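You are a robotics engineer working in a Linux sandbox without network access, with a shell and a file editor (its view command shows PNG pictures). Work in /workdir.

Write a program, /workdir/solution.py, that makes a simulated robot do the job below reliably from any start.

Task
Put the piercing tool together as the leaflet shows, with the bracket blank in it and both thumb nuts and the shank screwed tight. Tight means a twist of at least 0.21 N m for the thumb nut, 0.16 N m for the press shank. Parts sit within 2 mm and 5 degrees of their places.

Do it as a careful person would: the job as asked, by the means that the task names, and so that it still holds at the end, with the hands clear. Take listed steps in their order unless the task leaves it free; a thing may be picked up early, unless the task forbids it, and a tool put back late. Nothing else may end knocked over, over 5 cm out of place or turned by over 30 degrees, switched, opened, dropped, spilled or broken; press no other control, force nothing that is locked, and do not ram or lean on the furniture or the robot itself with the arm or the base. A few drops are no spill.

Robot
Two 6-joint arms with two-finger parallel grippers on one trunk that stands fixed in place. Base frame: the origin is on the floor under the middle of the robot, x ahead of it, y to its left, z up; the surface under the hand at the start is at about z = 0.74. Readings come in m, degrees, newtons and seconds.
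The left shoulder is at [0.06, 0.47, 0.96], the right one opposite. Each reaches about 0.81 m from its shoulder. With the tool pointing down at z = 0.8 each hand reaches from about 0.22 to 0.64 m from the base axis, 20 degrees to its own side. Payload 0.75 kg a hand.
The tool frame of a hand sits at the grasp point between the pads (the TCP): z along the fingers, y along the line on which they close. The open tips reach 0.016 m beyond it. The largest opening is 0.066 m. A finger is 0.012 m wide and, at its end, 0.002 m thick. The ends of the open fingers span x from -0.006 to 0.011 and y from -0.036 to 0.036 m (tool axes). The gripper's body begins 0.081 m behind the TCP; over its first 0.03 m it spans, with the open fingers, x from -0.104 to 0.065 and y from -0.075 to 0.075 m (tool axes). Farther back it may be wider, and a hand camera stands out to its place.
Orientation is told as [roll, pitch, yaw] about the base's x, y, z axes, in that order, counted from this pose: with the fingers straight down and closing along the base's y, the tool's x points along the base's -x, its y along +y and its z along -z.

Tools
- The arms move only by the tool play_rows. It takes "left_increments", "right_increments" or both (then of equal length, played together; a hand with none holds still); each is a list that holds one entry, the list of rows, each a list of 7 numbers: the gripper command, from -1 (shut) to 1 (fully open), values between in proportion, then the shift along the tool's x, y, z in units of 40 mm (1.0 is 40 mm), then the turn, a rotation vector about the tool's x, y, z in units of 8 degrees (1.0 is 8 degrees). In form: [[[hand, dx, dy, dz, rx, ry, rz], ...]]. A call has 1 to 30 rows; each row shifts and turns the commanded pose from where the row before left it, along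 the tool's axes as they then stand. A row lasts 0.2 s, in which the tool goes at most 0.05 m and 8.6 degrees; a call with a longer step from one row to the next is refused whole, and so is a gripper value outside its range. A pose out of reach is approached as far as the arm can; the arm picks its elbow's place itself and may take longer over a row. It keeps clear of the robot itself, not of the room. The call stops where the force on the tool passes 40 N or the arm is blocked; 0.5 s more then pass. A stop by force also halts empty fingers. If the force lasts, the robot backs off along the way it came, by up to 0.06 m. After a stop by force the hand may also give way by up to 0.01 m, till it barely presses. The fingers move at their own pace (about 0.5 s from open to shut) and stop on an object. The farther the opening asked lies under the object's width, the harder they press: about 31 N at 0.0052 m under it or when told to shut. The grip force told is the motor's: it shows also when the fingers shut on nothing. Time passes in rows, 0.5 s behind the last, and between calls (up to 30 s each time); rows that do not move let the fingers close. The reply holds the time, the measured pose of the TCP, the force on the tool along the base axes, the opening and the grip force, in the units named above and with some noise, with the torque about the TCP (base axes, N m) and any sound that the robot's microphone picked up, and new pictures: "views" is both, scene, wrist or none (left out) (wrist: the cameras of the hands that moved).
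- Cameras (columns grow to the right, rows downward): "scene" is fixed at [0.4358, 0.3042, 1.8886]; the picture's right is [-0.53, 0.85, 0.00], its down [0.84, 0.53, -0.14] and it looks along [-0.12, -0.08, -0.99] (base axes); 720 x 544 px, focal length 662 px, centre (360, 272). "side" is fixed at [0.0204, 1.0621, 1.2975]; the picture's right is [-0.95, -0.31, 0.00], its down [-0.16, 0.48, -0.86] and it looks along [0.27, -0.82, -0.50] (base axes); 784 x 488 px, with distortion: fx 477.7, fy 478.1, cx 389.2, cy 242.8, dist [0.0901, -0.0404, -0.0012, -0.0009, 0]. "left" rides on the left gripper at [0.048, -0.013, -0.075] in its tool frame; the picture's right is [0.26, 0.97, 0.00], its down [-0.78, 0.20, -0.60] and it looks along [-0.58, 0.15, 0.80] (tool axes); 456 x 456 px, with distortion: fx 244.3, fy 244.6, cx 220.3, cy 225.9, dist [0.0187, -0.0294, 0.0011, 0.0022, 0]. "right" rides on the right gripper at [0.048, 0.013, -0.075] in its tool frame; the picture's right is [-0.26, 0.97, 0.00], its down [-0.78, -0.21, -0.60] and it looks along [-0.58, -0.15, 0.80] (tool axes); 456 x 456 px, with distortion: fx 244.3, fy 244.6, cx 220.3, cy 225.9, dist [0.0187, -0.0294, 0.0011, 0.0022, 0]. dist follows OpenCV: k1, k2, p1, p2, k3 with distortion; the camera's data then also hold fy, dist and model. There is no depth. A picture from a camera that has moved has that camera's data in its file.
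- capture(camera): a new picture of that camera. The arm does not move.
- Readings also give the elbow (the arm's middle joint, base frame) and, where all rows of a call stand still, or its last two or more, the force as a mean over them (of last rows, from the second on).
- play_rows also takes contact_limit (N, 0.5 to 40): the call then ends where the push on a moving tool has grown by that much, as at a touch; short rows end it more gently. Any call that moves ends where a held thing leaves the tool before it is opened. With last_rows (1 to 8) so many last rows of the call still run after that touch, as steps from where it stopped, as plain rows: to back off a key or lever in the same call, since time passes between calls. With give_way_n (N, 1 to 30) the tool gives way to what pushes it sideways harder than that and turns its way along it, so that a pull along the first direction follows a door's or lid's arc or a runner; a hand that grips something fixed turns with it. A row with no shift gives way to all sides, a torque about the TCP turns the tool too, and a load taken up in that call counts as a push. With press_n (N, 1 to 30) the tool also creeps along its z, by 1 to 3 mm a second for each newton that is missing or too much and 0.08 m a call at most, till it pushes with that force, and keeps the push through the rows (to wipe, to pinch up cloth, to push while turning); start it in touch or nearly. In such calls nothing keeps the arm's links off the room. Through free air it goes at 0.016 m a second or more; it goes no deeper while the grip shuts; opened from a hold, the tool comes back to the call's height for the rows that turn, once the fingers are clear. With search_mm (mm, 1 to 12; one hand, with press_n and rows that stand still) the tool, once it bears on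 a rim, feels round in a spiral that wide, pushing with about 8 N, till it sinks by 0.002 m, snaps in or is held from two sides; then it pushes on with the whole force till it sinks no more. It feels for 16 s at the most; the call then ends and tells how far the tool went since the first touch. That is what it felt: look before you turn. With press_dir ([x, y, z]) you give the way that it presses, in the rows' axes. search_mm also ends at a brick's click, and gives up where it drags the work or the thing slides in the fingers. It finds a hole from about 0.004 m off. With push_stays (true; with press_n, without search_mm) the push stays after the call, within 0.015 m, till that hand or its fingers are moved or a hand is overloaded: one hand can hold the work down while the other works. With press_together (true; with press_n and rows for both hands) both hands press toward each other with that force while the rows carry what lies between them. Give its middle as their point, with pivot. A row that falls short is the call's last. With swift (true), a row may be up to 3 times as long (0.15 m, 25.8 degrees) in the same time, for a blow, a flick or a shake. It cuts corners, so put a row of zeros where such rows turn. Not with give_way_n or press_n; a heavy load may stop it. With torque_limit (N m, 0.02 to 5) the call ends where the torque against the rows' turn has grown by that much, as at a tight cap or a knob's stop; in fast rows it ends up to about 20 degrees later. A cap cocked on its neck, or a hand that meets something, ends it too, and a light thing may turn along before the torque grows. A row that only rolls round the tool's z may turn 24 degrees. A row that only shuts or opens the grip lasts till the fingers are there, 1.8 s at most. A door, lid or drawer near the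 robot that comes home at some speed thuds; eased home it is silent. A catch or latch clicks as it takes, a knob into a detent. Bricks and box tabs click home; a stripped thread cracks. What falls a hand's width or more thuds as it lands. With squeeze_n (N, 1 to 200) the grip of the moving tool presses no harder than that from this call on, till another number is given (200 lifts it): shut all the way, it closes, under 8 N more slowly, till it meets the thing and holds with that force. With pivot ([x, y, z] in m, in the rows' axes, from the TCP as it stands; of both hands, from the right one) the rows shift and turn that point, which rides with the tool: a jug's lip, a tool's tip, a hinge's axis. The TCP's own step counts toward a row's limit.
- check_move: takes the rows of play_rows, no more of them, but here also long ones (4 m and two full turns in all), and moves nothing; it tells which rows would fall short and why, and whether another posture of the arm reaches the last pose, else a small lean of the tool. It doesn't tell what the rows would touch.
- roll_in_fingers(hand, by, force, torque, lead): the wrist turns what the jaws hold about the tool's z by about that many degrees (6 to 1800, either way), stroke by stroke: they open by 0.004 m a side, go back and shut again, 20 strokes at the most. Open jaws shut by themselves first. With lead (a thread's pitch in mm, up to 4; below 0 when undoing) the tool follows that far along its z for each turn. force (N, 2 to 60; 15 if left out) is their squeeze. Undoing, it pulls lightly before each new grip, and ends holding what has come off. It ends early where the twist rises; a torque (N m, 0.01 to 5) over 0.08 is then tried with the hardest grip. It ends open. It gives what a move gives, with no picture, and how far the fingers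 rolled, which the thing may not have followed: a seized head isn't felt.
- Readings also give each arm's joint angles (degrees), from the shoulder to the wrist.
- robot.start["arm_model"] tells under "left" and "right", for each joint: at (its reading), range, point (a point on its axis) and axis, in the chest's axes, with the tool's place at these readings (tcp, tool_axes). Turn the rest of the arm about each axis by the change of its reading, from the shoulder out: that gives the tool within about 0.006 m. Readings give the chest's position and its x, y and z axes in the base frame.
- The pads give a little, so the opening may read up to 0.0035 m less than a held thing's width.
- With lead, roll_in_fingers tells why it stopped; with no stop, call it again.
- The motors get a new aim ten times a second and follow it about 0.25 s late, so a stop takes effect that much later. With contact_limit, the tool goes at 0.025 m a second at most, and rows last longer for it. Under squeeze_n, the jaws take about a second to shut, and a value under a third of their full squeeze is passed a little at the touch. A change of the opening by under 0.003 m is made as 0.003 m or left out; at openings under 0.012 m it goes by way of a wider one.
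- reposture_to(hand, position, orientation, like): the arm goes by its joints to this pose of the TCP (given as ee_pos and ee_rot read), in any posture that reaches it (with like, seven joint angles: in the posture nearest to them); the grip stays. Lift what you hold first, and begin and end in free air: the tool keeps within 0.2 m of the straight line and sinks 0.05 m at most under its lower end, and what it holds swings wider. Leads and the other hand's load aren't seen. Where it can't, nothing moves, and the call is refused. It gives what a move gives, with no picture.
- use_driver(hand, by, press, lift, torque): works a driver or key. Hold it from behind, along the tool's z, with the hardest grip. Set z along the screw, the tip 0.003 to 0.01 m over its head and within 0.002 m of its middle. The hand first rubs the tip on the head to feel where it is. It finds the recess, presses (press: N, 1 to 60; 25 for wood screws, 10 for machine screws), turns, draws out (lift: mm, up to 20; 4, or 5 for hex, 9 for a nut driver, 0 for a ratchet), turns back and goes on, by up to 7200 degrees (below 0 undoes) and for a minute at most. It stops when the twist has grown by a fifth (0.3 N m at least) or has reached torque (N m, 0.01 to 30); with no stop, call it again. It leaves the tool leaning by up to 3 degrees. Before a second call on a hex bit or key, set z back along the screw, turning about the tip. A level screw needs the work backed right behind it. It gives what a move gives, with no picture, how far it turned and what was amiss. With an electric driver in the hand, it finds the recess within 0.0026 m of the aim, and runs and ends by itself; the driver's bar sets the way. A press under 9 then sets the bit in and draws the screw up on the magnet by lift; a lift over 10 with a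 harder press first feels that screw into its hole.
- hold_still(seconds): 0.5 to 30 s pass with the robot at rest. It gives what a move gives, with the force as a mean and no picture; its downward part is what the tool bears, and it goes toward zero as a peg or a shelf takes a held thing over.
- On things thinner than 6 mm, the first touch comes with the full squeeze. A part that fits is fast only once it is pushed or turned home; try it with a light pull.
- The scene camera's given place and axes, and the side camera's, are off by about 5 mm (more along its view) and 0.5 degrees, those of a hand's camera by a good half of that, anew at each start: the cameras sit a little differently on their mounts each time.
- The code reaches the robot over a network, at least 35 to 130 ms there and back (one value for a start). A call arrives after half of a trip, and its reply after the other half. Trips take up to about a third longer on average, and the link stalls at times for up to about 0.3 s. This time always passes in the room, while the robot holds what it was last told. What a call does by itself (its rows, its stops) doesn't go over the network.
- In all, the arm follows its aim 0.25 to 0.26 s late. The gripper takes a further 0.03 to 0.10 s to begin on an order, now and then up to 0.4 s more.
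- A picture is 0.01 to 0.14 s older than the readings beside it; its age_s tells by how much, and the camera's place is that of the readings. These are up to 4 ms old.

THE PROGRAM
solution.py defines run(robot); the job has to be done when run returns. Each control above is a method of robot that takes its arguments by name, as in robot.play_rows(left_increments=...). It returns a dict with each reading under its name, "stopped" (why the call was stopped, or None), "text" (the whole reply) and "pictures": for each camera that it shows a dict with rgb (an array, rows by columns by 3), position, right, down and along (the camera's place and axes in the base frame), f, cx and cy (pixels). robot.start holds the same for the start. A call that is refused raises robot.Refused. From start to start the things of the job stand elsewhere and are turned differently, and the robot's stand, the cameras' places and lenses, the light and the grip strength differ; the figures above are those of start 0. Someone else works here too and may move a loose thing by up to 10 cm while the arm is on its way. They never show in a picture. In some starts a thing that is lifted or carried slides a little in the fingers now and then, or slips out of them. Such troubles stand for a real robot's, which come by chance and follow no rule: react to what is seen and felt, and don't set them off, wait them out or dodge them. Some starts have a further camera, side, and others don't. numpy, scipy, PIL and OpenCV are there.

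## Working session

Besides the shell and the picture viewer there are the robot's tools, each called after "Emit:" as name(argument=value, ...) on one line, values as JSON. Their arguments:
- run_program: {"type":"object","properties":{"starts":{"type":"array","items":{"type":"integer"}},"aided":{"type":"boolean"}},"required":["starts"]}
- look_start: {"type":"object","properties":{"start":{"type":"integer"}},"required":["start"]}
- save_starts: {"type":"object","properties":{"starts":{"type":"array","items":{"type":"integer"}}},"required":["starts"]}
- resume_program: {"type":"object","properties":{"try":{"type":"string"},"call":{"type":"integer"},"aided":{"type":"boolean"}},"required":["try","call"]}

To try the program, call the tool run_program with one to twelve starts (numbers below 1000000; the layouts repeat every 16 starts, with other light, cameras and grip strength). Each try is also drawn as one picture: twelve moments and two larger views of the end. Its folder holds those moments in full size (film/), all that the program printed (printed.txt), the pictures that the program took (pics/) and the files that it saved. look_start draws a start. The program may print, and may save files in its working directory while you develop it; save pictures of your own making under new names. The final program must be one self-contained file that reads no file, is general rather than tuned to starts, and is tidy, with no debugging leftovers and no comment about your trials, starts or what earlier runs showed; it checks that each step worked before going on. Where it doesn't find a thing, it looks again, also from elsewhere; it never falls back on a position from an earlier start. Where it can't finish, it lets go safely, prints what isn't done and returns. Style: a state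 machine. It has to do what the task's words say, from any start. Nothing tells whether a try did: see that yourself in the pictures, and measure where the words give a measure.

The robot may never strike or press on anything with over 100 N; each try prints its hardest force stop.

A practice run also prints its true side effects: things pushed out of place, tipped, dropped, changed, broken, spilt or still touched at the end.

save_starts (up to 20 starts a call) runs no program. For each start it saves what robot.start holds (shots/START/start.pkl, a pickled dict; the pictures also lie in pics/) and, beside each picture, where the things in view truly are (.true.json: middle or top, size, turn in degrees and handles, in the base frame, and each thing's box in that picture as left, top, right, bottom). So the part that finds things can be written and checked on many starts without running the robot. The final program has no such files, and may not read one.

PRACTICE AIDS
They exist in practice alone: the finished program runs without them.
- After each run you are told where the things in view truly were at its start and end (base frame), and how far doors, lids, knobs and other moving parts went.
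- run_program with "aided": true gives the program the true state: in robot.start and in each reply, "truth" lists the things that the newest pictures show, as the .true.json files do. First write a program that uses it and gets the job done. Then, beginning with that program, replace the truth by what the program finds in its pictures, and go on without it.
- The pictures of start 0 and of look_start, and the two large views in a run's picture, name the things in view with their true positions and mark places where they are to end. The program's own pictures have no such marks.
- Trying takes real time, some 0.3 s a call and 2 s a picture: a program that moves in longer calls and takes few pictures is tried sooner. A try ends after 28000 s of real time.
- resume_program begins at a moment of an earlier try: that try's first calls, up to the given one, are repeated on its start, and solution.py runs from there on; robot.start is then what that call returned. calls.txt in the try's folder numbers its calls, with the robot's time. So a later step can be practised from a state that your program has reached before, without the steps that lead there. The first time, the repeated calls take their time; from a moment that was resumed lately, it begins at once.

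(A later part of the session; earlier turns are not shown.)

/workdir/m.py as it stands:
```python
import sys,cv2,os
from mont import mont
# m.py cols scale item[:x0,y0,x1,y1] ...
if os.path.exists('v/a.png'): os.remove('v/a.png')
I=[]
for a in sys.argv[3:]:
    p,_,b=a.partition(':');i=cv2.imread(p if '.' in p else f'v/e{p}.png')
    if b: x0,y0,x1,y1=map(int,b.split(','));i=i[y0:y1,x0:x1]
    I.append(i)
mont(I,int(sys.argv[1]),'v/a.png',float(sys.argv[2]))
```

Emit:
run_program(starts=[141,142,143,144,145,146,147,148,149,150,151,154])

```text
start 141: the program ran to its end; ended at 2082 s after 1404 calls; force stops 0; side effects: none; picture: runs/064_start141/film.png
truly, at the start (base frame, m): die plate middle [0.262, 0.121, 0.759], turned 100.0 degrees; bracket blank middle [0.252, 0.488, 0.75], turned -98.0 degrees; punch plate middle [0.491, 0.32, 0.745], turned -89.0 degrees; top plate middle [0.496, -0.344, 0.753], turned 91.0 degrees; die bush middle [0.298, 0.322, 0.747], turned 89.0 degrees; brass spacer middle [0.394, 0.304, 0.75], turned -100.0 degrees; die spring middle [0.431, 0.243, 0.759], turned 9.0 degrees; piercing punch middle [0.479, -0.143, 0.745], turned -169.0 degrees; die bush middle [0.22, 0.252, 0.747], turned -112.0 degrees; brass spacer middle [0.468, 0.061, 0.75], turned -70.0 degrees; die spring middle [0.341, 0.215, 0.759], turned -8.0 degrees; piercing punch middle [0.326, -0.316, 0.745], turned 23.0 degrees; thumb nut middle [0.29, -0.106, 0.747], turned -50.0 degrees; thumb nut middle [0.323, -0.253, 0.747], turned -176.0 degrees; press shank middle [0.482, -0.048, 0.753], turned 124.0 degrees; leaflet middle [0.616, 0.052, 0.883], turned -89.0 degrees
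truly, at the end (base frame, m): die plate middle [0.386, 0.055, 0.777], turned -90.0 degrees; bracket blank middle [0.386, 0.055, 0.782], turned -90.0 degrees; punch plate middle [0.386, 0.055, 0.821], turned -90.0 degrees; top plate middle [0.385, 0.056, 0.839], turned -90.0 degrees; die bush middle [0.385, 0.014, 0.765], turned 29.0 degrees; brass spacer middle [0.386, -0.029, 0.768], turned 51.0 degrees; die spring middle [0.386, -0.029, 0.797], turned -172.0 degrees; piercing punch middle [0.386, 0.096, 0.812], turned 113.0 degrees; die bush middle [0.386, 0.096, 0.765], turned 157.0 degrees; brass spacer middle [0.385, 0.139, 0.768], turned 67.0 degrees; die spring middle [0.386, 0.139, 0.797], turned -81.0 degrees; piercing punch middle [0.386, 0.013, 0.812], turned 85.0 degrees; thumb nut middle [0.385, -0.029, 0.848], turned -5.0 degrees; thumb nut middle [0.385, 0.139, 0.848], turned 57.0 degrees; press shank middle [0.385, 0.056, 0.863], turned 131.0 degrees
Trouble: stopped in row 7 (left hand): the held thing left the tool; the commanded pose is now the measured one
The piercing tool is together, with the nuts and the shank tight.

start 142: the program ran to its end; ended at 2093 s after 1387 calls; force stops 0; side effects: none; picture: runs/064_start142/film.png
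truly, at the start (base frame, m): die plate middle [0.29, 0.267, 0.759], turned -67.0 degrees; bracket blank middle [0.302, 0.414, 0.75], turned -30.0 degrees; punch plate middle [0.541, 0.346, 0.745], turned 78.0 degrees; top plate middle [0.62, -0.348, 0.753], turned 70.0 degrees; die bush middle [0.51, -0.026, 0.747], turned -164.0 degrees; brass spacer middle [0.518, 0.092, 0.75], turned -130.0 degrees; die spring middle [0.408, 0.166, 0.759], turned -165.0 degrees; piercing punch middle [0.474, -0.357, 0.745], turned -103.0 degrees; die bush middle [0.265, -0.011, 0.747], turned 38.0 degrees; brass spacer middle [0.45, 0.348, 0.75], turned -52.0 degrees; die spring middle [0.624, 0.269, 0.759], turned -129.0 degrees; piercing punch middle [0.338, -0.011, 0.745], turned 150.0 degrees; thumb nut middle [0.519, -0.138, 0.747], turned 17.0 degrees; thumb nut middle [0.321, -0.201, 0.747], turned -164.0 degrees; press shank middle [0.255, -0.132, 0.753], turned -140.0 degrees; leaflet middle [0.666, -0.015, 0.883], turned -92.0 degrees
truly, at the end (base frame, m): die plate middle [0.435, 0.005, 0.777], turned 90.0 degrees; bracket blank middle [0.435, 0.006, 0.782], turned -90.0 degrees; punch plate middle [0.435, 0.004, 0.821], turned -90.0 degrees; top plate middle [0.436, 0.006, 0.839], turned 90.0 degrees; die bush middle [0.435, 0.046, 0.765], turned -149.0 degrees; brass spacer middle [0.435, 0.09, 0.768], turned -159.0 degrees; die spring middle [0.436, 0.088, 0.797], turned -46.0 degrees; piercing punch middle [0.435, -0.037, 0.812], turned 83.0 degrees; die bush middle [0.436, -0.036, 0.765], turned -47.0 degrees; brass spacer middle [0.435, -0.08, 0.768], turned 82.0 degrees; die spring middle [0.435, -0.08, 0.797], turned -99.0 degrees; piercing punch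 middle [0.435, 0.046, 0.812], turned 80.0 degrees; thumb nut middle [0.435, -0.079, 0.848], turned -44.0 degrees; thumb nut middle [0.435, 0.089, 0.848], turned 148.0 degrees; press shank middle [0.436, 0.006, 0.863], turned 14.0 degrees
The piercing tool is together, with the nuts and the shank tight.

start 143: the program ran to its end; ended at 1932 s after 1314 calls; force stops 0; side effects: none; picture: runs/064_start143/film.png
truly, at the start (base frame, m): die plate middle [0.445, 0.282, 0.759], turned -14.0 degrees; bracket blank middle [0.314, 0.532, 0.75], turned -51.0 degrees; punch plate middle [0.529, 0.516, 0.745], turned -120.0 degrees; top plate middle [0.501, -0.291, 0.753], turned -124.0 degrees; die bush middle [0.353, 0.111, 0.747], turned 179.0 degrees; brass spacer middle [0.341, 0.317, 0.75], turned -116.0 degrees; die spring middle [0.575, 0.33, 0.759], turned 171.0 degrees; piercing punch middle [0.25, -0.028, 0.745], turned -68.0 degrees; die bush middle [0.364, 0.425, 0.747], turned 49.0 degrees; brass spacer middle [0.341, 0.197, 0.75], turned 128.0 degrees; die spring middle [0.248, 0.11, 0.759], turned 63.0 degrees; piercing punch middle [0.374, -0.226, 0.745], turned 165.0 degrees; thumb nut middle [0.696, -0.215, 0.747], turned 99.0 degrees; thumb nut middle [0.262, -0.242, 0.747], turned -81.0 degrees; press shank middle [0.345, -0.349, 0.753], turned -155.0 degrees; leaflet middle [0.613, 0.046, 0.883], turned -90.0 degrees
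truly, at the end (base frame, m): die plate middle [0.435, 0.105, 0.777], turned 90.0 degrees; bracket blank middle [0.435, 0.105, 0.782], turned -90.0 degrees; punch plate middle [0.436, 0.105, 0.821], turned 90.0 degrees; top plate middle [0.436, 0.105, 0.839], turned -90.0 degrees; die bush middle [0.436, 0.064, 0.765], turned 89.0 degrees; brass spacer middle [0.435, 0.189, 0.768], turned 94.0 degrees; die spring middle [0.435, 0.021, 0.797], turned -99.0 degrees; piercing punch middle [0.436, 0.146, 0.812], turned 99.0 degrees; brass spacer middle [0.435, 0.02, 0.768], turned -97.0 degrees; die spring middle [0.436, 0.189, 0.797], turned -111.0 degrees; piercing punch middle [0.436, 0.064, 0.812], turned 97.0 degrees; thumb nut middle [0.435, 0.189, 0.848], turned 81.0 degrees; thumb nut middle [0.435, 0.021, 0.848], turned -88.0 degrees; press shank middle [0.436, 0.105, 0.863], turned 152.0 degrees
The piercing tool is together, with the nuts and the shank tight.

start 144: the program ran to its end; ended at 897 s after 480 calls; force stops 0; side effects: none; picture: runs/064_start144/film.png
truly, at the start (base frame, m): die plate middle [0.279, 0.358, 0.759], turned -97.0 degrees; bracket blank middle [0.284, 0.63, 0.75], turned 57.0 degrees; punch plate middle [0.507, 0.517, 0.745], turned 135.0 degrees; top plate middle [0.487, -0.025, 0.753], turned 98.0 degrees; die bush middle [0.469, 0.119, 0.747], turned 13.0 degrees; brass spacer middle [0.205, 0.263, 0.75], turned -64.0 degrees; die spring middle [0.226, 0.194, 0.759], turned -12.0 degrees; piercing punch middle [0.392, -0.214, 0.745], turned -134.0 degrees; die bush middle [0.378, 0.321, 0.747], turned 148.0 degrees; brass spacer middle [0.458, 0.28, 0.75], turned 44.0 degrees; die spring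 middle [0.215, 0.401, 0.759], turned -71.0 degrees; piercing punch middle [0.327, -0.165, 0.745], turned 175.0 degrees; thumb nut middle [0.301, -0.044, 0.747], turned 138.0 degrees; thumb nut middle [0.294, -0.249, 0.747], turned -115.0 degrees; press shank middle [0.284, 0.074, 0.753], turned 13.0 degrees; leaflet middle [0.613, 0.202, 0.883], turned -89.0 degrees
truly, at the end (base frame, m): die plate middle [0.385, 0.155, 0.777], turned 90.0 degrees; bracket blank middle [0.385, 0.154, 0.782], turned -90.0 degrees; punch plate middle [0.507, 0.517, 0.745], turned 135.0 degrees; top plate middle [0.487, -0.025, 0.753], turned 98.0 degrees; die bush middle [0.385, 0.113, 0.765], turned -138.0 degrees; brass spacer middle [0.385, 0.24, 0.768], turned -21.0 degrees; die spring middle [0.386, 0.071, 0.797], turned 156.0 degrees; piercing punch middle [0.392, -0.214, 0.745], turned -134.0 degrees; die bush middle [0.385, 0.196, 0.765], turned -76.0 degrees; brass spacer middle [0.385, 0.071, 0.768], turned -21.0 degrees; die spring middle [0.198, 0.419, 0.751], turned -131.0 degrees; piercing punch middle [0.327, -0.165, 0.745], turned 175.0 degrees; thumb nut middle [0.301, -0.044, 0.747], turned 138.0 degrees; thumb nut middle [0.294, -0.249, 0.747], turned -115.0 degrees; press shank middle [0.284, 0.074, 0.753], turned 13.0 degrees
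Trouble: stopped in row 4 (left hand): the held thing left the tool; the commanded pose is now the measured one
Trouble: stopped in row 5 (left hand): the held thing left the tool; the commanded pose is now the measured one
Not done: die spring on the left, punch plate, piercing punch on the right, piercing punch on the left, top plate, thumb nut on the right, thumb nut on the left, press shank

start 145: the program ran to its end; ended at 2118 s after 1432 calls; force stops 0; side effects: none; picture: runs/064_start145/film.png
truly, at the start (base frame, m): die plate middle [0.242, 0.328, 0.759], turned 105.0 degrees; bracket blank middle [0.329, 0.532, 0.75], turned -178.0 degrees; punch plate middle [0.419, 0.331, 0.745], turned 14.0 degrees; top plate middle [0.486, -0.192, 0.753], turned 74.0 degrees; die bush middle [0.309, 0.42, 0.747], turned -71.0 degrees; brass spacer middle [0.496, 0.05, 0.75], turned 54.0 degrees; die spring middle [0.474, 0.148, 0.759], turned -61.0 degrees; piercing punch middle [0.254, -0.095, 0.745], turned -31.0 degrees; die bush middle [0.472, 0.429, 0.747], turned -152.0 degrees; brass spacer middle [0.277, 0.173, 0.75], turned 153.0 degrees; die spring middle [0.206, 0.114, 0.759], turned 156.0 degrees; piercing punch middle [0.353, -0.292, 0.745], turned -91.0 degrees; thumb nut middle [0.322, 0.021, 0.747], turned 81.0 degrees; thumb nut middle [0.309, -0.061, 0.747], turned -85.0 degrees; press shank middle [0.388, -0.163, 0.753], turned -101.0 degrees; leaflet middle [0.614, 0.139, 0.883], turned -89.0 degrees
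truly, at the end (base frame, m): die plate middle [0.386, 0.154, 0.777], turned -90.0 degrees; bracket blank middle [0.386, 0.154, 0.782], turned -90.0 degrees; punch plate middle [0.385, 0.156, 0.821], turned 90.0 degrees; top plate middle [0.385, 0.156, 0.839], turned 90.0 degrees; die bush middle [0.386, 0.196, 0.765], turned 34.0 degrees; brass spacer middle [0.385, 0.239, 0.768], turned 122.0 degrees; die spring middle [0.385, 0.071, 0.797], turned 68.0 degrees; piercing punch middle [0.385, 0.197, 0.812], turned 120.0 degrees; die bush middle [0.386, 0.113, 0.765], turned 108.0 degrees; brass spacer middle [0.385, 0.071, 0.768], turned -25.0 degrees; die spring middle [0.385, 0.239, 0.797], turned 156.0 degrees; piercing punch middle [0.386, 0.114, 0.812], turned 124.0 degrees; thumb nut middle [0.385, 0.071, 0.848], turned -151.0 degrees; thumb nut middle [0.385, 0.239, 0.848], turned -157.0 degrees; press shank middle [0.385, 0.156, 0.863], turned 154.0 degrees
Trouble: stopped in row 7 (left hand): the held thing left the tool; the commanded pose is now the measured one
Trouble: stopped in row 17 (left hand): the held thing left the tool; the commanded pose is now the measured one
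Trouble: stopped in row 6 (right hand): the held thing left the tool; the commanded pose is now the measured one
Trouble: the fingers miss the press shank
The piercing tool is together, with the nuts and the shank tight.

start 146: the program ran to its end; ended at 2722 s after 1760 calls; force stops 0; side effects: none; picture: runs/064_start146/film.png
truly, at the start (base frame, m): die plate middle [0.396, 0.257, 0.759], turned -103.0 degrees; bracket blank middle [0.517, 0.356, 0.75], turned -88.0 degrees; punch plate middle [0.704, 0.329, 0.745], turned 135.0 degrees; top plate middle [0.598, -0.355, 0.753], turned -25.0 degrees; die bush middle [0.616, -0.102, 0.747], turned 147.0 degrees; brass spacer middle [0.362, 0.002, 0.75], turned 46.0 degrees; die spring middle [0.525, 0.209, 0.759], turned -124.0 degrees; piercing punch middle [0.412, 0.052, 0.745], turned 74.0 degrees; die bush middle [0.352, 0.078, 0.747], turned -61.0 degrees; brass spacer middle [0.633, 0.214, 0.75], turned 27.0 degrees; die spring middle [0.618, 0.116, 0.759], turned -122.0 degrees; piercing punch middle [0.392, -0.176, 0.745], turned 103.0 degrees; thumb nut middle [0.444, -0.29, 0.747], turned -12.0 degrees; thumb nut middle [0.45, 0.121, 0.747], turned -177.0 degrees; press shank middle [0.396, -0.093, 0.753], turned 56.0 degrees
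truly, at the end (base frame, m): die plate middle [0.536, 0.005, 0.777], turned 90.0 degrees; bracket blank middle [0.536, 0.004, 0.782], turned -90.0 degrees; punch plate middle [0.536, 0.005, 0.821], turned 90.0 degrees; top plate middle [0.536, 0.006, 0.839], turned 90.0 degrees; die bush middle [0.535, 0.046, 0.765], turned 53.0 degrees; brass spacer middle [0.535, -0.079, 0.768], turned 80.0 degrees; die spring middle [0.535, -0.078, 0.797], turned -140.0 degrees; piercing punch middle [0.536, 0.046, 0.812], turned 82.0 degrees; die bush middle [0.535, -0.037, 0.765], turned 0.0 degrees; brass spacer middle [0.535, 0.089, 0.768], turned 88.0 degrees; die spring middle [0.536, 0.089, 0.797], turned -65.0 degrees; piercing punch middle [0.536, -0.036, 0.812], turned 96.0 degrees; thumb nut middle [0.535, -0.079, 0.848], turned -32.0 degrees; thumb nut middle [0.535, 0.089, 0.848], turned -178.0 degrees; press shank middle [0.536, 0.006, 0.863], turned -142.0 degrees
The piercing tool is together, with the nuts and the shank tight.

start 147: the program ran to its end; ended at 1908 s after 1296 calls; force stops 0; side effects: none; picture: runs/064_start147/film.png
truly, at the start (base frame, m): die plate middle [0.301, 0.131, 0.759], turned -122.0 degrees; bracket blank middle [0.371, 0.57, 0.75], turned 103.0 degrees; punch plate middle [0.521, 0.128, 0.745], turned -78.0 degrees; top plate middle [0.487, -0.212, 0.753], turned -94.0 degrees; die bush middle [0.548, 0.343, 0.747], turned -177.0 degrees; brass spacer middle [0.254, 0.277, 0.75], turned 62.0 degrees; die spring middle [0.492, 0.445, 0.759], turned 156.0 degrees; piercing punch middle [0.371, -0.053, 0.745], turned -71.0 degrees; die bush middle [0.326, 0.265, 0.747], turned -112.0 degrees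; brass spacer middle [0.447, 0.283, 0.75], turned 70.0 degrees; die spring middle [0.401, 0.288, 0.759], turned -31.0 degrees; piercing punch middle [0.675, -0.182, 0.745], turned 8.0 degrees; thumb nut middle [0.265, -0.035, 0.747], turned 95.0 degrees; thumb nut middle [0.305, -0.171, 0.747], turned -42.0 degrees; press shank middle [0.602, -0.143, 0.753], turned 77.0 degrees; leaflet middle [0.664, 0.135, 0.883], turned -89.0 degrees
truly, at the end (base frame, m): die plate middle [0.435, 0.105, 0.777], turned -90.0 degrees; bracket blank middle [0.435, 0.105, 0.782], turned -91.0 degrees; punch plate middle [0.436, 0.104, 0.821], turned -90.0 degrees; top plate middle [0.435, 0.105, 0.839], turned -90.0 degrees; die bush middle [0.435, 0.063, 0.765], turned -117.0 degrees; brass spacer middle [0.435, 0.189, 0.768], turned -65.0 degrees; die spring middle [0.435, 0.189, 0.797], turned -24.0 degrees; piercing punch middle [0.435, 0.063, 0.812], turned 115.0 degrees; die bush middle [0.436, 0.146, 0.765], turned 38.0 degrees; brass spacer middle [0.435, 0.021, 0.768], turned -126.0 degrees; die spring middle [0.435, 0.021, 0.797], turned 53.0 degrees; thumb nut middle [0.435, 0.021, 0.848], turned -105.0 degrees; thumb nut middle [0.435, 0.189, 0.848], turned -89.0 degrees; press shank middle [0.435, 0.105, 0.863], turned 105.0 degrees
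The piercing tool is together, with the nuts and the shank tight.

start 148: the program ran to its end; ended at 1921 s after 1334 calls; force stops 0; side effects: none; picture: runs/064_start148/film.png
truly, at the start (base frame, m): die plate middle [0.368, 0.407, 0.759], turned -60.0 degrees; bracket blank middle [0.43, 0.62, 0.75], turned -165.0 degrees; punch plate middle [0.526, 0.524, 0.745], turned -90.0 degrees; top plate middle [0.582, -0.186, 0.753], turned 45.0 degrees; die bush middle [0.372, 0.192, 0.747], turned -133.0 degrees; brass spacer middle [0.339, 0.112, 0.75], turned -133.0 degrees; die spring middle [0.611, 0.393, 0.759], turned -169.0 degrees; piercing punch middle [0.451, -0.14, 0.745], turned -29.0 degrees; die bush middle [0.413, 0.061, 0.747], turned 177.0 degrees; brass spacer middle [0.389, 0.249, 0.75], turned -92.0 degrees; die spring middle [0.299, 0.552, 0.759], turned 152.0 degrees; piercing punch middle [0.431, -0.016, 0.745], turned -50.0 degrees; thumb nut middle [0.369, -0.01, 0.747], turned 167.0 degrees; thumb nut middle [0.585, 0.098, 0.747], turned -44.0 degrees; press shank middle [0.336, -0.147, 0.753], turned 72.0 degrees; leaflet middle [0.719, 0.311, 0.883], turned -90.0 degrees
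truly, at the end (base frame, m): die plate middle [0.486, 0.204, 0.777], turned 90.0 degrees; bracket blank middle [0.485, 0.204, 0.782], turned -89.0 degrees; punch plate middle [0.485, 0.205, 0.821], turned 90.0 degrees; top plate middle [0.485, 0.205, 0.839], turned -90.0 degrees; die bush middle [0.486, 0.163, 0.765], turned 134.0 degrees; brass spacer middle [0.485, 0.12, 0.768], turned -177.0 degrees; die spring middle [0.486, 0.121, 0.797], turned 159.0 degrees; piercing punch middle [0.485, 0.164, 0.812], turned 95.0 degrees; die bush middle [0.485, 0.246, 0.765], turned -94.0 degrees; brass spacer middle [0.485, 0.288, 0.768], turned -92.0 degrees; die spring middle [0.485, 0.289, 0.797], turned 138.0 degrees; piercing punch middle [0.485, 0.246, 0.812], turned 106.0 degrees; thumb nut middle [0.485, 0.121, 0.848], turned -171.0 degrees; thumb nut middle [0.485, 0.289, 0.848], turned -74.0 degrees; press shank middle [0.485, 0.205, 0.863], turned -111.0 degrees
Trouble: stopped in row 30 (left hand): the held thing left the tool; the commanded pose is now the measured one
The piercing tool is together, with the nuts and the shank tight.

start 149: the program ran to its end; ended at 1853 s after 1388 calls; force stops 0; side effects: none; picture: runs/064_start149/film.png
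truly, at the start (base frame, m): die plate middle [0.393, 0.415, 0.759], turned -179.0 degrees; bracket blank middle [0.449, 0.646, 0.75], turned -106.0 degrees; punch plate middle [0.587, 0.437, 0.745], turned -91.0 degrees; top plate middle [0.579, -0.225, 0.753], turned 102.0 degrees; die bush middle [0.306, 0.199, 0.747], turned 28.0 degrees; brass spacer middle [0.575, 0.232, 0.75], turned -73.0 degrees; die spring middle [0.402, 0.251, 0.759], turned 43.0 degrees; piercing punch middle [0.577, 0.139, 0.745], turned -141.0 degrees; die bush middle [0.457, 0.315, 0.747], turned -17.0 degrees; brass spacer middle [0.495, 0.411, 0.75], turned 127.0 degrees; die spring middle [0.511, 0.345, 0.759], turned -114.0 degrees; piercing punch middle [0.374, 0.032, 0.745], turned 17.0 degrees; thumb nut middle [0.378, -0.128, 0.747], turned 144.0 degrees; thumb nut middle [0.485, -0.255, 0.747], turned -152.0 degrees; press shank middle [0.408, -0.287, 0.753], turned 12.0 degrees
truly, at the end (base frame, m): die plate middle [0.485, 0.154, 0.777], turned -90.0 degrees; bracket blank middle [0.485, 0.155, 0.782], turned -90.0 degrees; punch plate middle [0.486, 0.154, 0.821], turned -90.0 degrees; top plate middle [0.486, 0.155, 0.839], turned -90.0 degrees; die bush middle [0.485, 0.195, 0.765], turned 112.0 degrees; brass spacer middle [0.485, 0.239, 0.768], turned -115.0 degrees; die spring middle [0.485, 0.238, 0.797], turned 69.0 degrees; piercing punch middle [0.486, 0.196, 0.812], turned 115.0 degrees; die bush middle [0.485, 0.113, 0.765], turned -171.0 degrees; brass spacer middle [0.486, 0.071, 0.768], turned -127.0 degrees; die spring middle [0.486, 0.071, 0.797], turned 141.0 degrees; piercing punch middle [0.485, 0.113, 0.812], turned 130.0 degrees; thumb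 nut middle [0.485, 0.071, 0.848], turned 92.0 degrees; thumb nut middle [0.485, 0.239, 0.848], turned -151.0 degrees; press shank middle [0.486, 0.155, 0.863], turned -114.0 degrees
The piercing tool is together, with the nuts and the shank tight.

start 150: the program ran to its end; ended at 1940 s after 1365 calls; force stops 0; side effects: none; picture: runs/064_start150/film.png
truly, at the start (base frame, m): die plate middle [0.286, 0.176, 0.759], turned -45.0 degrees; bracket blank middle [0.483, 0.333, 0.75], turned 89.0 degrees; punch plate middle [0.454, 0.558, 0.745], turned -10.0 degrees; top plate middle [0.48, -0.355, 0.753], turned -175.0 degrees; die bush middle [0.511, -0.024, 0.747], turned 35.0 degrees; brass spacer middle [0.365, -0.055, 0.75], turned -121.0 degrees; die spring middle [0.417, 0.372, 0.759], turned 73.0 degrees; piercing punch middle [0.46, -0.248, 0.745], turned 165.0 degrees; die bush middle [0.245, 0.326, 0.747], turned 29.0 degrees; brass spacer middle [0.392, 0.325, 0.75], turned 115.0 degrees; die spring middle [0.325, 0.422, 0.759], turned 108.0 degrees; piercing punch middle [0.342, 0.07, 0.745], turned -7.0 degrees; thumb nut middle [0.345, -0.134, 0.747], turned -30.0 degrees; thumb nut middle [0.298, -0.047, 0.747], turned 126.0 degrees; press shank middle [0.602, -0.179, 0.753], turned -157.0 degrees; leaflet middle [0.64, 0.078, 0.883], turned -92.0 degrees
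truly, at the end (base frame, m): die plate middle [0.436, 0.104, 0.777], turned 90.0 degrees; bracket blank middle [0.435, 0.105, 0.782], turned -90.0 degrees; punch plate middle [0.435, 0.104, 0.821], turned 90.0 degrees; top plate middle [0.435, 0.106, 0.839], turned 90.0 degrees; die bush middle [0.435, 0.145, 0.765], turned -60.0 degrees; brass spacer middle [0.435, 0.189, 0.768], turned -22.0 degrees; die spring middle [0.435, 0.021, 0.797], turned -17.0 degrees; piercing punch middle [0.435, 0.063, 0.812], turned 97.0 degrees; die bush middle [0.436, 0.063, 0.765], turned -78.0 degrees; brass spacer middle [0.436, 0.021, 0.768], turned 9.0 degrees; die spring middle [0.435, 0.189, 0.797], turned -68.0 degrees; piercing punch middle [0.435, 0.146, 0.812], turned 119.0 degrees; thumb nut middle [0.435, 0.189, 0.848], turned -28.0 degrees; thumb nut middle [0.435, 0.021, 0.848], turned 151.0 degrees; press shank middle [0.435, 0.106, 0.863], turned -177.0 degrees
Trouble: the die bush cannot be brought to its seat as it is held
The piercing tool is together, with the nuts and the shank tight.

start 151: the program ran to its end; ended at 1931 s after 1361 calls; force stops 0; side effects: none; picture: runs/064_start151/film.png
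truly, at the start (base frame, m): die plate middle [0.459, 0.454, 0.759], turned 13.0 degrees; bracket blank middle [0.471, 0.624, 0.75], turned -68.0 degrees; punch plate middle [0.687, 0.543, 0.745], turned -115.0 degrees; top plate middle [0.691, -0.191, 0.753], turned 74.0 degrees; die bush middle [0.284, 0.478, 0.747], turned 89.0 degrees; brass spacer middle [0.419, 0.211, 0.75], turned -65.0 degrees; die spring middle [0.579, 0.224, 0.759], turned -134.0 degrees; piercing punch middle [0.32, 0.121, 0.745], turned 70.0 degrees; die bush middle [0.615, 0.374, 0.747], turned 108.0 degrees; brass spacer middle [0.357, 0.281, 0.75], turned -25.0 degrees; die spring middle [0.58, 0.141, 0.759], turned 148.0 degrees; piercing punch middle [0.593, 0.073, 0.745], turned 126.0 degrees; thumb nut middle [0.473, -0.198, 0.747], turned 80.0 degrees; thumb nut middle [0.308, 0.019, 0.747], turned -99.0 degrees; press shank middle [0.383, 0.082, 0.753], turned 74.0 degrees; leaflet middle [0.719, 0.147, 0.883], turned -91.0 degrees
truly, at the end (base frame, m): die plate middle [0.485, 0.154, 0.777], turned 90.0 degrees; bracket blank middle [0.485, 0.154, 0.782], turned -90.0 degrees; punch plate middle [0.485, 0.154, 0.821], turned 90.0 degrees; top plate middle [0.485, 0.154, 0.839], turned 90.0 degrees; die bush middle [0.485, 0.196, 0.765], turned 179.0 degrees; brass spacer middle [0.486, 0.239, 0.768], turned -51.0 degrees; die spring middle [0.485, 0.071, 0.797], turned -44.0 degrees; piercing punch middle [0.485, 0.196, 0.812], turned 87.0 degrees; die bush middle [0.485, 0.113, 0.765], turned -84.0 degrees; brass spacer middle [0.485, 0.07, 0.768], turned -68.0 degrees; die spring middle [0.485, 0.238, 0.797], turned 159.0 degrees; piercing punch middle [0.485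, 0.114, 0.812], turned 77.0 degrees; thumb nut middle [0.485, 0.239, 0.848], turned -96.0 degrees; thumb nut middle [0.485, 0.071, 0.848], turned 152.0 degrees; press shank middle [0.485, 0.154, 0.863], turned -176.0 degrees
Trouble: stopped in row 6 (left hand): the held thing left the tool; the commanded pose is now the measured one
Trouble: stopped in row 9 (left hand): the held thing left the tool; the commanded pose is now the measured one
The piercing tool is together, with the nuts and the shank tight.

start 154: the program ran to its end; ended at 1646 s after 1206 calls; force stops 0; side effects: none; picture: runs/064_start154/film.png
truly, at the start (base frame, m): die plate middle [0.222, 0.321, 0.759], turned -104.0 degrees; bracket blank middle [0.459, 0.438, 0.75], turned -172.0 degrees; punch plate middle [0.389, 0.271, 0.745], turned -174.0 degrees; top plate middle [0.552, -0.322, 0.753], turned -104.0 degrees; die bush middle [0.418, 0.33, 0.747], turned -6.0 degrees; brass spacer middle [0.224, 0.052, 0.75], turned -176.0 degrees; die spring middle [0.315, 0.532, 0.759], turned -137.0 degrees; piercing punch middle [0.452, -0.183, 0.745], turned 62.0 degrees; die bush middle [0.27, 0.189, 0.747], turned 131.0 degrees; brass spacer middle [0.225, 0.551, 0.75], turned 146.0 degrees; die spring middle [0.291, 0.336, 0.759], turned -67.0 degrees; piercing punch middle [0.294, -0.163, 0.745], turned -13.0 degrees; thumb nut middle [0.263, -0.317, 0.747], turned 144.0 degrees; thumb nut middle [0.23, -0.087, 0.747], turned -137.0 degrees; press shank middle [0.442, -0.35, 0.753], turned 133.0 degrees; leaflet middle [0.586, 0.047, 0.883], turned -89.0 degrees
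truly, at the end (base frame, m): die plate middle [0.386, 0.054, 0.777], turned 90.0 degrees; bracket blank middle [0.386, 0.055, 0.782], turned -90.0 degrees; punch plate middle [0.385, 0.054, 0.821], turned -90.0 degrees; top plate middle [0.386, 0.056, 0.839], turned -90.0 degrees; die bush middle [0.386, 0.013, 0.765], turned -101.0 degrees; brass spacer middle [0.385, -0.028, 0.768], turned 4.0 degrees; die spring middle [0.385, 0.138, 0.797], turned 23.0 degrees; piercing punch middle [0.386, 0.096, 0.812], turned 137.0 degrees; die bush middle [0.385, 0.095, 0.765], turned -79.0 degrees; brass spacer middle [0.385, 0.138, 0.768], turned -65.0 degrees; die spring middle [0.385, -0.03, 0.797], turned 98.0 degrees; piercing punch middle [0.385, 0.014, 0.812], turned 100.0 degrees; thumb nut middle [0.385, -0.029, 0.848], turned 166.0 degrees; thumb nut middle [0.385, 0.139, 0.848], turned 30.0 degrees; press shank middle [0.386, 0.056, 0.863], turned 145.0 degrees
The piercing tool is together, with the nuts and the shank tight.
```

```bash
cd /workdir; ls runs/064_start143/film runs/064_start143/pics | tr '\n' ' ' | cut -c1-1500; echo; ls runs/064_start147/pics | grep png | tail -30 | tr '\n' ' '; echo; ls runs/064_start144/pics | grep png | tail -60 | tr '\n' ' '
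```

```text
runs/064_start143/film: 00_0s.png 01_83s.png 02_166s.png 03_291s.png 04_531s.png 05_662s.png 06_803s.png 07_966s.png 08_1316s.png 09_1511s.png 10_1701s.png 11_1932s.png  runs/064_start143/pics: 000_left.json 000_left.png 000_right.json 000_right.png 000_scene.json 000_scene.png 000_side.json 000_side.png 007_scene.json 007_scene.png 011_right.json 011_right.png 015_right.json 015_right.png 018_right.json 018_right.png 025_left.json 025_left.png 028_left.json 028_left.png 030_left.json 030_left.png 035_scene.json 035_scene.png 038_left.json 038_left.png 042_scene.json 042_scene.png 045_left.json 045_left.png 052_left.json 052_left.png 055_left.json 055_left.png 058_left.json 058_left.png 064_left.json 064_left.png 073_left.json 073_left.png 088_left.json 088_left.png 093_scene.json 093_scene.png 097_left.json 097_left.png 1000_left.json 1000_left.png 1023_left.json 1023_left.png 102_left.json 102_left.png 1045_left.json 1045_left.png 105_left.json 105_left.png 1068_left.json 1068_left.png 108_left.json 108_left.png 1091_left.json 1091_left.png 1114_left.json 1114_left.png 1125_left.json 1125_left.png 1136_left.json 1136_left.png 1140_scene.json 1140_scene.png 1142_right.json 1142_right.png 1148_right.json 1148_right.png 114_left.json 114_left.png 1151_right.json 1151_right.png 1153_right.json 1153_right.png 1165_scene.json 1165_scene.png 1168_left.json 1168_left.png 1169_left.json 1169_left.png 1175_left.json 1175_left.png 1183_left.json 1183_left.png 1186_left.json 1186_left.

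666_left.png 676_left.png 692_left.png 707_left.png 723_left.png 738_left.png 753_left.png 770_left.png 786_left.png 803_left.png 818_left.png 833_left.png 849_left.png 864_left.png 876_left.png 885_left.png 890_scene.png 892_right.png 898_right.png 901_right.png 903_right.png 915_scene.png 918_left.png 926_left.png 929_left.png 931_left.png 937_left.png 947_left.png 963_left.png 987_left.png 
280_left.png 282_left.png 288_left.png 298_left.png 315_left.png 319_scene.png 322_left.png 328_left.png 332_left.png 335_left.png 340_left.png 347_left.png 364_left.png 369_scene.png 371_left.png 380_scene.png 382_left.png 389_left.png 392_left.png 402_scene.png 404_left.png 406_left.png 409_left.png 412_scene.png 414_left.png 417_scene.png 419_left.png 422_scene.png 425_right.png 430_left.png 435_right.png 437_right.png 439_right.png 441_right.png 445_left.png 448_scene.png 450_left.png 453_scene.png 455_right.png 459_left.png 463_right.png 466_right.png 468_right.png 472_left.png 475_scene.png 477_left.png 480_scene.png 482_right.png 484_right.png 488_left.png 492_right.png 495_right.png 497_right.png 501_left.png 504_scene.png 506_left.png 513_left.png 518_scene.png 520_left.png 523_scene.png 
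```

View /workdir/runs/064_start144/film.png

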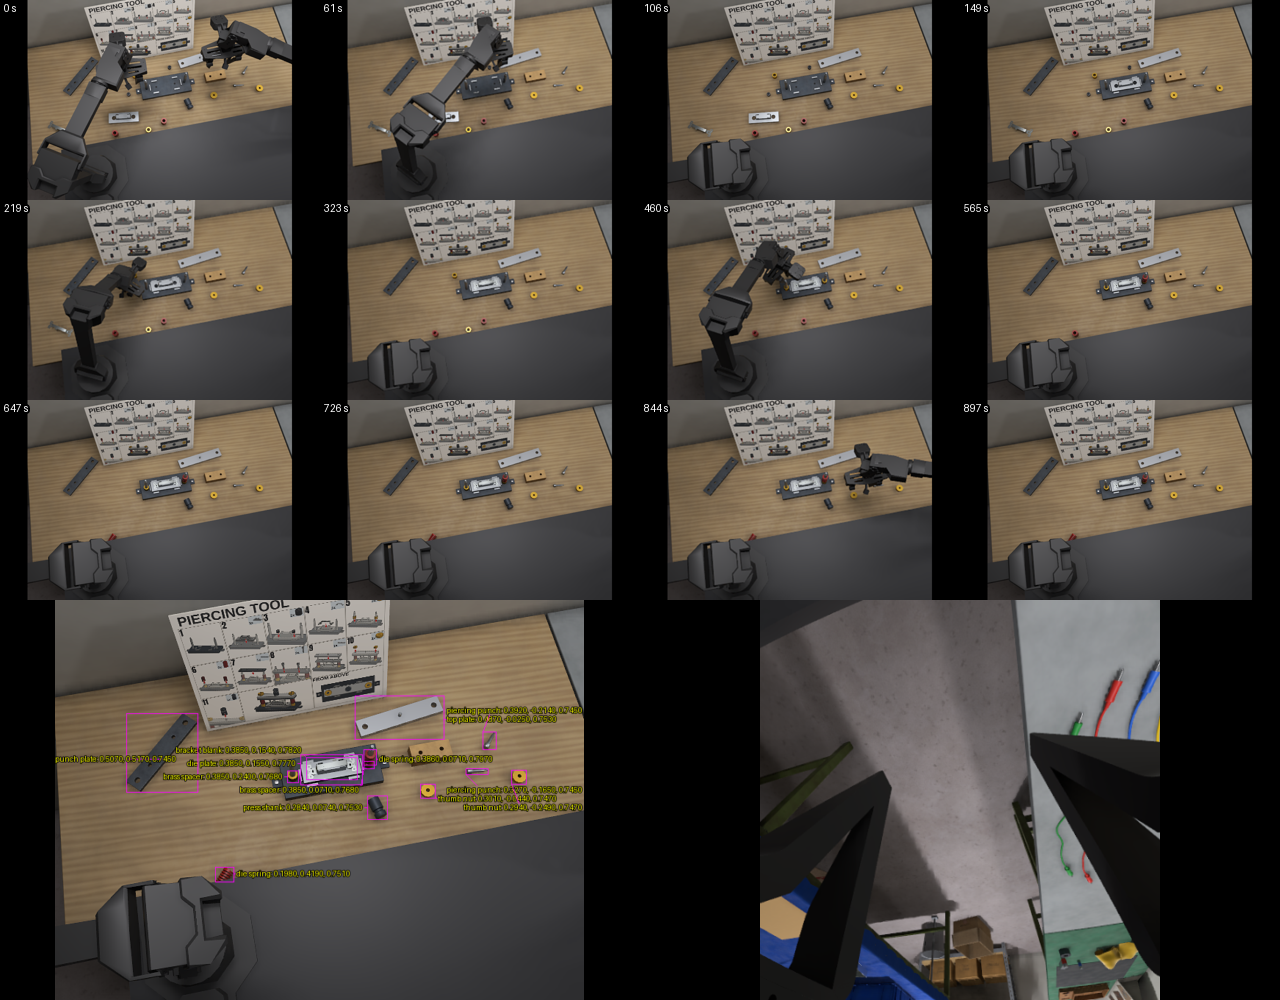

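```bash
cd /workdir; P=runs/064_start144/pics; python m.py 4 0.8 $P/382_left.png $P/392_left.png $P/404_left.png $P/406_left.png $P/409_left.png $P/414_left.png $P/419_left.png $P/450_left.png; cp v/a.png v/a1.png; cat src/s65_plan.py
```

```text
# ------------------------------------------------------------------ planning how a part gets to its seat

LOOK_RISE, HOVER = 45 * MM, 8 * MM
COST_OF_A_STOP, STEEPEST = 4.0, 56 * DEG
PALM = np.array([(-8, -3, 6, 11), (-72.3, -75.3, -75.3, -72.3)]) * MM  # x and z of the tool, as far as a post gets in between the fingers


def spins(kind, upright):
    """The turns about its own axis that leave a part as it is, and its y axis level."""
    angles = np.arange(0, 360, 15) if kind.round and upright else [0] if kind.period > np.pi else [0, 180]
    return np.array([pose(rot_z(angle * DEG)) for angle in angles])


def skewed(tools, point, angle):
    """The tool poses, turned about the vertical through that point of theirs."""
    turned = pose(rot_z(angle)) @ tools
    turned[..., :3, 3] += (tools - turned)[..., :3, :] @ [*point, 1]
    return turned


def posture_costs(side, tools, rise, payload=0.0):
    """What it costs the arm to be at the tool poses and to rise from there."""
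    q = joints_for(side, tools)
    cost = strain(q) + strain(joints_for(side, raised(tools, rise)))
    cost += 3 * np.clip(shoulder_load(q, payload) - LIFTING_LIMIT + 0.7, 0, None) ** 2
    slant = np.arccos(np.clip(-tools[..., 2, 2], -1, 1))
    cost += (slant / (32 * DEG)) ** 2 + (np.maximum(slant - STEEPEST, 0) / (1.5 * DEG)) ** 2
    return np.where(slant > STEEPEST + 8 * DEG, np.inf, cost)


def holding_costs(side, tools, rise, payload, obstacles, opening, least=0.5 * MM):
    cost = posture_costs(side, tools, rise, payload)
    possible = np.isfinite(cost)
    if possible.any():
        cost[possible] += obstacles.crowding(side, opening, tools[possible], least)
    return cost


def aiming_costs(side, tools):
    """An arm that is stretched out is unsteady, and a camera that looks flat misjudges how far away things are."""
    bend = joints_for(side, tools)[..., 2] - ELBOW_STRAIGHT
    steepness = np.maximum(-tools[..., 2, :3] @ [-0.5, 0, 0.87], 0.3)
    return 0.25 / np.sin(np.clip(bend, 5 * DEG, 90 * DEG)) ** 2 + 0.5 * (1 / steepness ** 2 - 1)


def free_to_turn(side, tools, q, obstacles, opening, least_bend=32 * DEG, most_load=LIFTING_LIMIT):
    """Whether the open hand may pass through each of a round of tool poses, with the joints q, as it turns a screw."""
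    points = hand_points(side, opening)[0]
    free = np.minimum(q - LOWEST_JOINTS, HIGHEST_JOINTS - q).min(-1) > 3 * DEG
    free &= (np.abs(q - np.roll(q, 1, -2)).max(-1) < np.pi) & (q[..., 2] > least_bend) & (shoulder_load(q, 0) < most_load)
    if free.any():
        free[free] = obstacles.gaps(carry_all(tools[free], points[points[:, 2] < 0]), 12 * MM).min(1) > 6 * MM
    return free


def held_off(seat, step, tools):
    """By how much the palm on the post beside a bush's seat keeps the hand over these poses."""
    if step.kind is not BUSH:
        return 0.0
    post = carry(seat @ inverse(step.place), np.array([np.sign(step.place[0, 3]) * POST_X, 0, POST_TOP]) * MM)
    x, _, z = np.einsum("...ji,...j->i...", tools[..., :3, :3], post - tools[..., :3, 3])
    return np.maximum(np.interp(x, *PALM) - z, 0) / np.cos(tilt_of(tools))


class Leg:
    """One carry: the hand takes the part, turned by spin, at a grasp of the grip; to its seat, or to a stop (rest, place) on the table."""

    def __init__(self, thing, hand, spin, skew, grip, grasp, stop, cost):
        self.thing, self.hand, self.spin, self.skew, self.grip, self.grasp = thing, hand, spin, skew, grip, grasp
        self.stop, self.cost = stop, cost
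        self.origin = thing.rest, thing.place

    @property
    def tool(self):
        """The tool's pose on the part where that lies."""
        return skewed(self.thing.pose @ self.spin @ self.grasp, self.grip.pad, self.skew)

    @property
    def pivoted(self):
        """Whether the part has turned so far in the fingers that it needs a new grip."""
        return length(between(self.thing.local @ self.grasp, np.eye(4))[3:]) > 12 * DEG

    @property
    def hold(self):
        """The tool's pose on the part when that rests on the table, which lays a pivoted part flat again."""
        return self.grasp if self.pivoted else inverse(self.thing.local)


class Planner:
    """Finds the cheapest way of a loose part to a step's seat, if need be with stops on the table for a new grip.

    The earlier steps are those that are still to be done before this one. A hold is a hand with one grasp.
    """

    def __init__(self, bench, thing, step, failures=(), earlier=()):
        self.bench, self.thing, self.step, self.kind, self.failures = bench, thing, step, thing.kind, failures
        self.obstacles = bench.obstacles(thing)
        self.later_obstacles = bench.obstacles(thing, earlier) if earlier else self.obstacles

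    def table_costs(self, side, tools, grip, obstacles=None):
        return holding_costs(side, tools, LOOK_RISE, self.kind.weight, obstacles or self.obstacles, grip.to_take)

    def _spins(self, rest):
        return spins(self.kind, rest.period == 0)

    def _for_each_hold(self, costs_of, grips=None):
        return np.concatenate([costs_of(side, grip) for side in SIDES for grip in grips or self.kind.grips])

    def seat_costs(self, side, grip, grasps, least_gap=1 * MM):
        """For each grasp and each turn of the part on its seat."""
        step = self.step
        tools = raised(self.bench.seat_of(step) @ spins(self.kind, True) @ grasps[:, None], step.drop)
        rise = step.entry + HOVER - step.drop
        cost = holding_costs(side, tools, rise, self.kind.weight, self.later_obstacles, grip.to_let_go, least_gap)
        entering, possible = raised(tools, step.entry - step.drop), np.isfinite(cost)
        cost += aiming_costs(side, entering)
        if self.kind is BUSH and possible.any():  # a post stands between the shut fingers
            cost[possible] += self.later_obstacles.crowding(side, grip.width, entering[possible], least_gap)
        along_base = tools[..., :3, 0] @ self.bench.first(BASE).pose[:3, 0]
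        if self.kind is BUSH:  # the camera belongs over the die's block, which only the fingers' steeper flank clears
            cost[along_base * step.seat[0, 3] > 0] = np.inf
            short = held_off(self.bench.seat_of(step), step, tools)
            cost += np.where(short < 3.2 * MM, (short / MM) ** 2, np.inf) + (tilt_of(tools) / (12 * DEG)) ** 2
        elif self.kind.round:  # looking along the base, the camera cannot tell how far along it the hand is
            cost += 1.5 * along_base ** 2
        if step.torque:
            q = joints_for(side, tools)
            free = free_to_turn(side, raised(tools, 3.5 * MM - step.drop), q, self.later_obstacles, grip.to_take)
            ahead, behind = (np.cumprod([np.roll(free, way * k, 1) for k in range(1, 9)], 0).sum(0) for way in (1, -1))
            cost += 12 / (1 + ahead) + 60 / (2 + ahead + behind) - 4.6  # short strokes are slow; a short first one may miss the thread
            cost += 4 * (tilt_of(tools) > 1 * DEG) + (q[..., 5] + np.pi) / (2 * np.pi)
        return cost + (tilt_of(tools) / (32 * DEG)) ** 2

    def _ways_to_take(self):
        """The part's spins as it lies, each also with the hand askew, which the shutting fingers then set right."""
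        skews = (0, 14 * DEG, -14 * DEG) if self.thing.rest.period and self.kind.weight < 2 else (0,)
        return [(spin, skew) for skew in skews for spin in self._spins(self.thing.rest)]

    def _taking_costs(self, obstacles, grips=None):
        """For each hold and each way to take the part."""
        def costs_of(side, grip):
            tools = np.stack([skewed(self.thing.pose @ spin @ grip.tools, grip.pad, skew) for spin, skew in ways], 1)
            costs = self.table_costs(side, tools, grip, obstacles) + 3 * (grip is not self.kind.grip)
            costs += [4 * bool(skew) for _, skew in ways]
            for failed in self.failures:
                alike = np.einsum("...ij,ij->...", tools[..., :3, :3], failed[:3, :3]) > 1 + 2 * np.cos(20 * DEG)
                costs += 1.5 * (alike & (np.linalg.norm(tools[..., :3, 3] - failed[:3, 3], axis=-1) < 40 * MM))
            return costs

        ways = self._ways_to_take()
        return self._for_each_hold(costs_of, grips)

    def _stops(self):
        """The rests and places where the part has room on bare table, and what each costs."""
        clear = cv2.erode((self.bench.top & ~self.bench.unseen).astype(np.uint8), disc(24 * MM)) > 0
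        strange = cv2.morphologyEx(self.bench.strange.astype(np.uint8), cv2.MORPH_OPEN, disc(4 * MM))
        clear &= cv2.dilate(strange, disc(14 * MM)) == 0
        spots = [(x, y) for x in np.arange(0.215, 0.56, 0.022) for y in np.arange(-0.2, 0.46, 0.022)]
        stops, costs = [], []
        for rest in [rest for rest in self.kind.rests if np.isfinite(rest.toll)]:
            places = [(x, y, yaw) for x, y in spots for yaw in np.arange(0, rest.period + 1e-9, rest.period / 12 or 1)[:12]]
            points = carry_all(np.array([rest.at(*place) for place in places]), part_points(self.kind.shape)[::2])
            cells = np.round((points[..., :2] - MAP_CORNER) / CELL).astype(int)
            on_table = np.nonzero(clear[cells[..., 0], cells[..., 1]].all(1))[0]
            gaps = self.obstacles.gaps(points[on_table]).min(1) if len(on_table) else []
            for k, gap in zip(on_table, gaps):
                if gap > 6 * MM:
                    stops.append((rest, places[k]))
                    failed = sum(length(tool[:2, 3] - places[k][:2]) < 50 * MM for tool in self.failures)
                    by_trunk = max(0.0, 0.29 - places[k][0]) / 0.04
                    way = length(self.thing.middle[:2] - places[k][:2]) / 0.3
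                    costs.append(COST_OF_A_STOP + rest.toll + 1.5 * (1 - gap / FAR_ENOUGH) ** 2 + by_trunk + failed + way)
        return stops, np.array(costs)

    def _holds_at(self, stops, costs_of):
        """What each hold costs at each of the stops, which have one rest."""
        poses = np.array([rest.at(*place) for rest, place in stops])[:, None] @ self._spins(stops[0][0])
        return self._for_each_hold(lambda side, grip: costs_of(side, poses @ grip.tools[:, None, None], grip).min(2)).T

    def _by_way_of_stops(self, taking, seating, at_once):
        """The costs of finishing from each hold, and the first stop on the best way; None where that goes at once to the seat."""
        stops, stop_costs = self._stops()
        if not stops:
            return at_once, None
        groups = [[stop for stop in stops if stop[0] is rest] for rest in self.kind.rests]
        holds = np.vstack([self._holds_at(group, lambda side, tools, _: posture_costs(side, tools, LOOK_RISE, self.kind.weight))
                           for group in groups if group])
        checked = set()
        while True:
            finishing, choices = seating, []
            for straight in (seating, at_once):
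                leaving = holds + finishing
                through = holds + (leaving.min(1) + stop_costs)[:, None]
                choices.append((np.where(through.min(0) < straight, through.argmin(0), -1), leaving))
                finishing = np.minimum(straight, through.min(0))
            hold, way = (taking + finishing).argmin(), []
            for first_stops, leaving in reversed(choices):
                if first_stops[hold] < 0:
                    break
                way.append(first_stops[hold])
                hold = leaving[way[-1]].argmin()
            if checked.issuperset(way) or np.isinf((taking + finishing).min()):
                return finishing, stops[way[0]] if way else None
            for k in set(way) - checked:
                holds[k] = self._holds_at([stops[k]], functools.partial(self.table_costs, obstacles=self.later_obstacles))[0]
                checked.add(k)

    def way_out(self, leg):
        """A stop that is cheap to reach for the part in the hand; if there is none, the place where it was taken."""
        stops, costs = self._stops()
        for k, (rest, place) in enumerate(stops):
            costs[k] += posture_costs(leg.hand.side, rest.at(*place) @ self._spins(rest) @ leg.hold, LOOK_RISE, self.kind.weight).min()
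        for k in np.argsort(costs)[:200]:
            if np.isfinite(self.stop_pose(leg, stops[k])[0]):
                return stops[k]
        return leg.origin

    def stop_pose(self, leg, stop):
        """What it costs to set down the held part at a stop, and the part's pose there."""
        rest, place = stop
        poses = rest.at(*place) @ self._spins(rest)
        costs = self.table_costs(leg.hand.side, raised(poses @ leg.hold, 3 * MM), leg.grip)
        return costs.min(), poses[costs.argmin()]

    def _cheapest_leg(self, by_way, finishing, stop, grips):
        costs = by_way.min(1) + finishing
        best = costs.argmin()
        if np.isinf(costs[best]):
            return None
        hand, grip, grasp = [(hand, grip, grasp) for hand in self.bench.hands for grip in grips for grasp in grip.tools][best]
        return Leg(self.thing, hand, *self._ways_to_take()[by_way[best].argmin()], grip, grasp, stop, costs[best])

    def _first_leg(self, by_way, early):
        seating = self._for_each_hold(lambda side, grip: self.seat_costs(side, grip, grip.tools).min(1) if grip.fits
                                      else np.full(len(grip.tools), np.inf))
        taking, finishing, stop = by_way.min(1), seating + (np.inf if early else 0), None
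        if (taking + finishing).min() > taking.min() + seating.min() + COST_OF_A_STOP:
            finishing, stop = self._by_way_of_stops(taking, seating, finishing)
        return self._cheapest_leg(by_way, finishing, stop, self.kind.grips)

    def first_leg(self):
        """The first carry of the cheapest way, else a hold by which to slide the part to a better place; None if there is neither."""
        leg = self._first_leg(self._taking_costs(self.obstacles), False)
        if leg is None:
            grips = [self.kind.ends or Press(self.kind.shape, self.thing.rest)]
            return self._cheapest_leg(self._taking_costs(self.obstacles, grips), 100.0, None, grips)
        return leg

    def early_leg(self):
        """A carry to a stop now, if the earlier steps would bar the way to the part where it lies; else None."""
        later = self._taking_costs(self.later_obstacles)
        if later.min() < 2.5:
            return None
        now = self._taking_costs(self.obstacles)
        if later.min() <= now.min() + 1.5:
            return None
        early, late = self._first_leg(now, True), self._first_leg(later, False)
        return early if early and (late is None or early.cost < late.cost - 1) else None
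```

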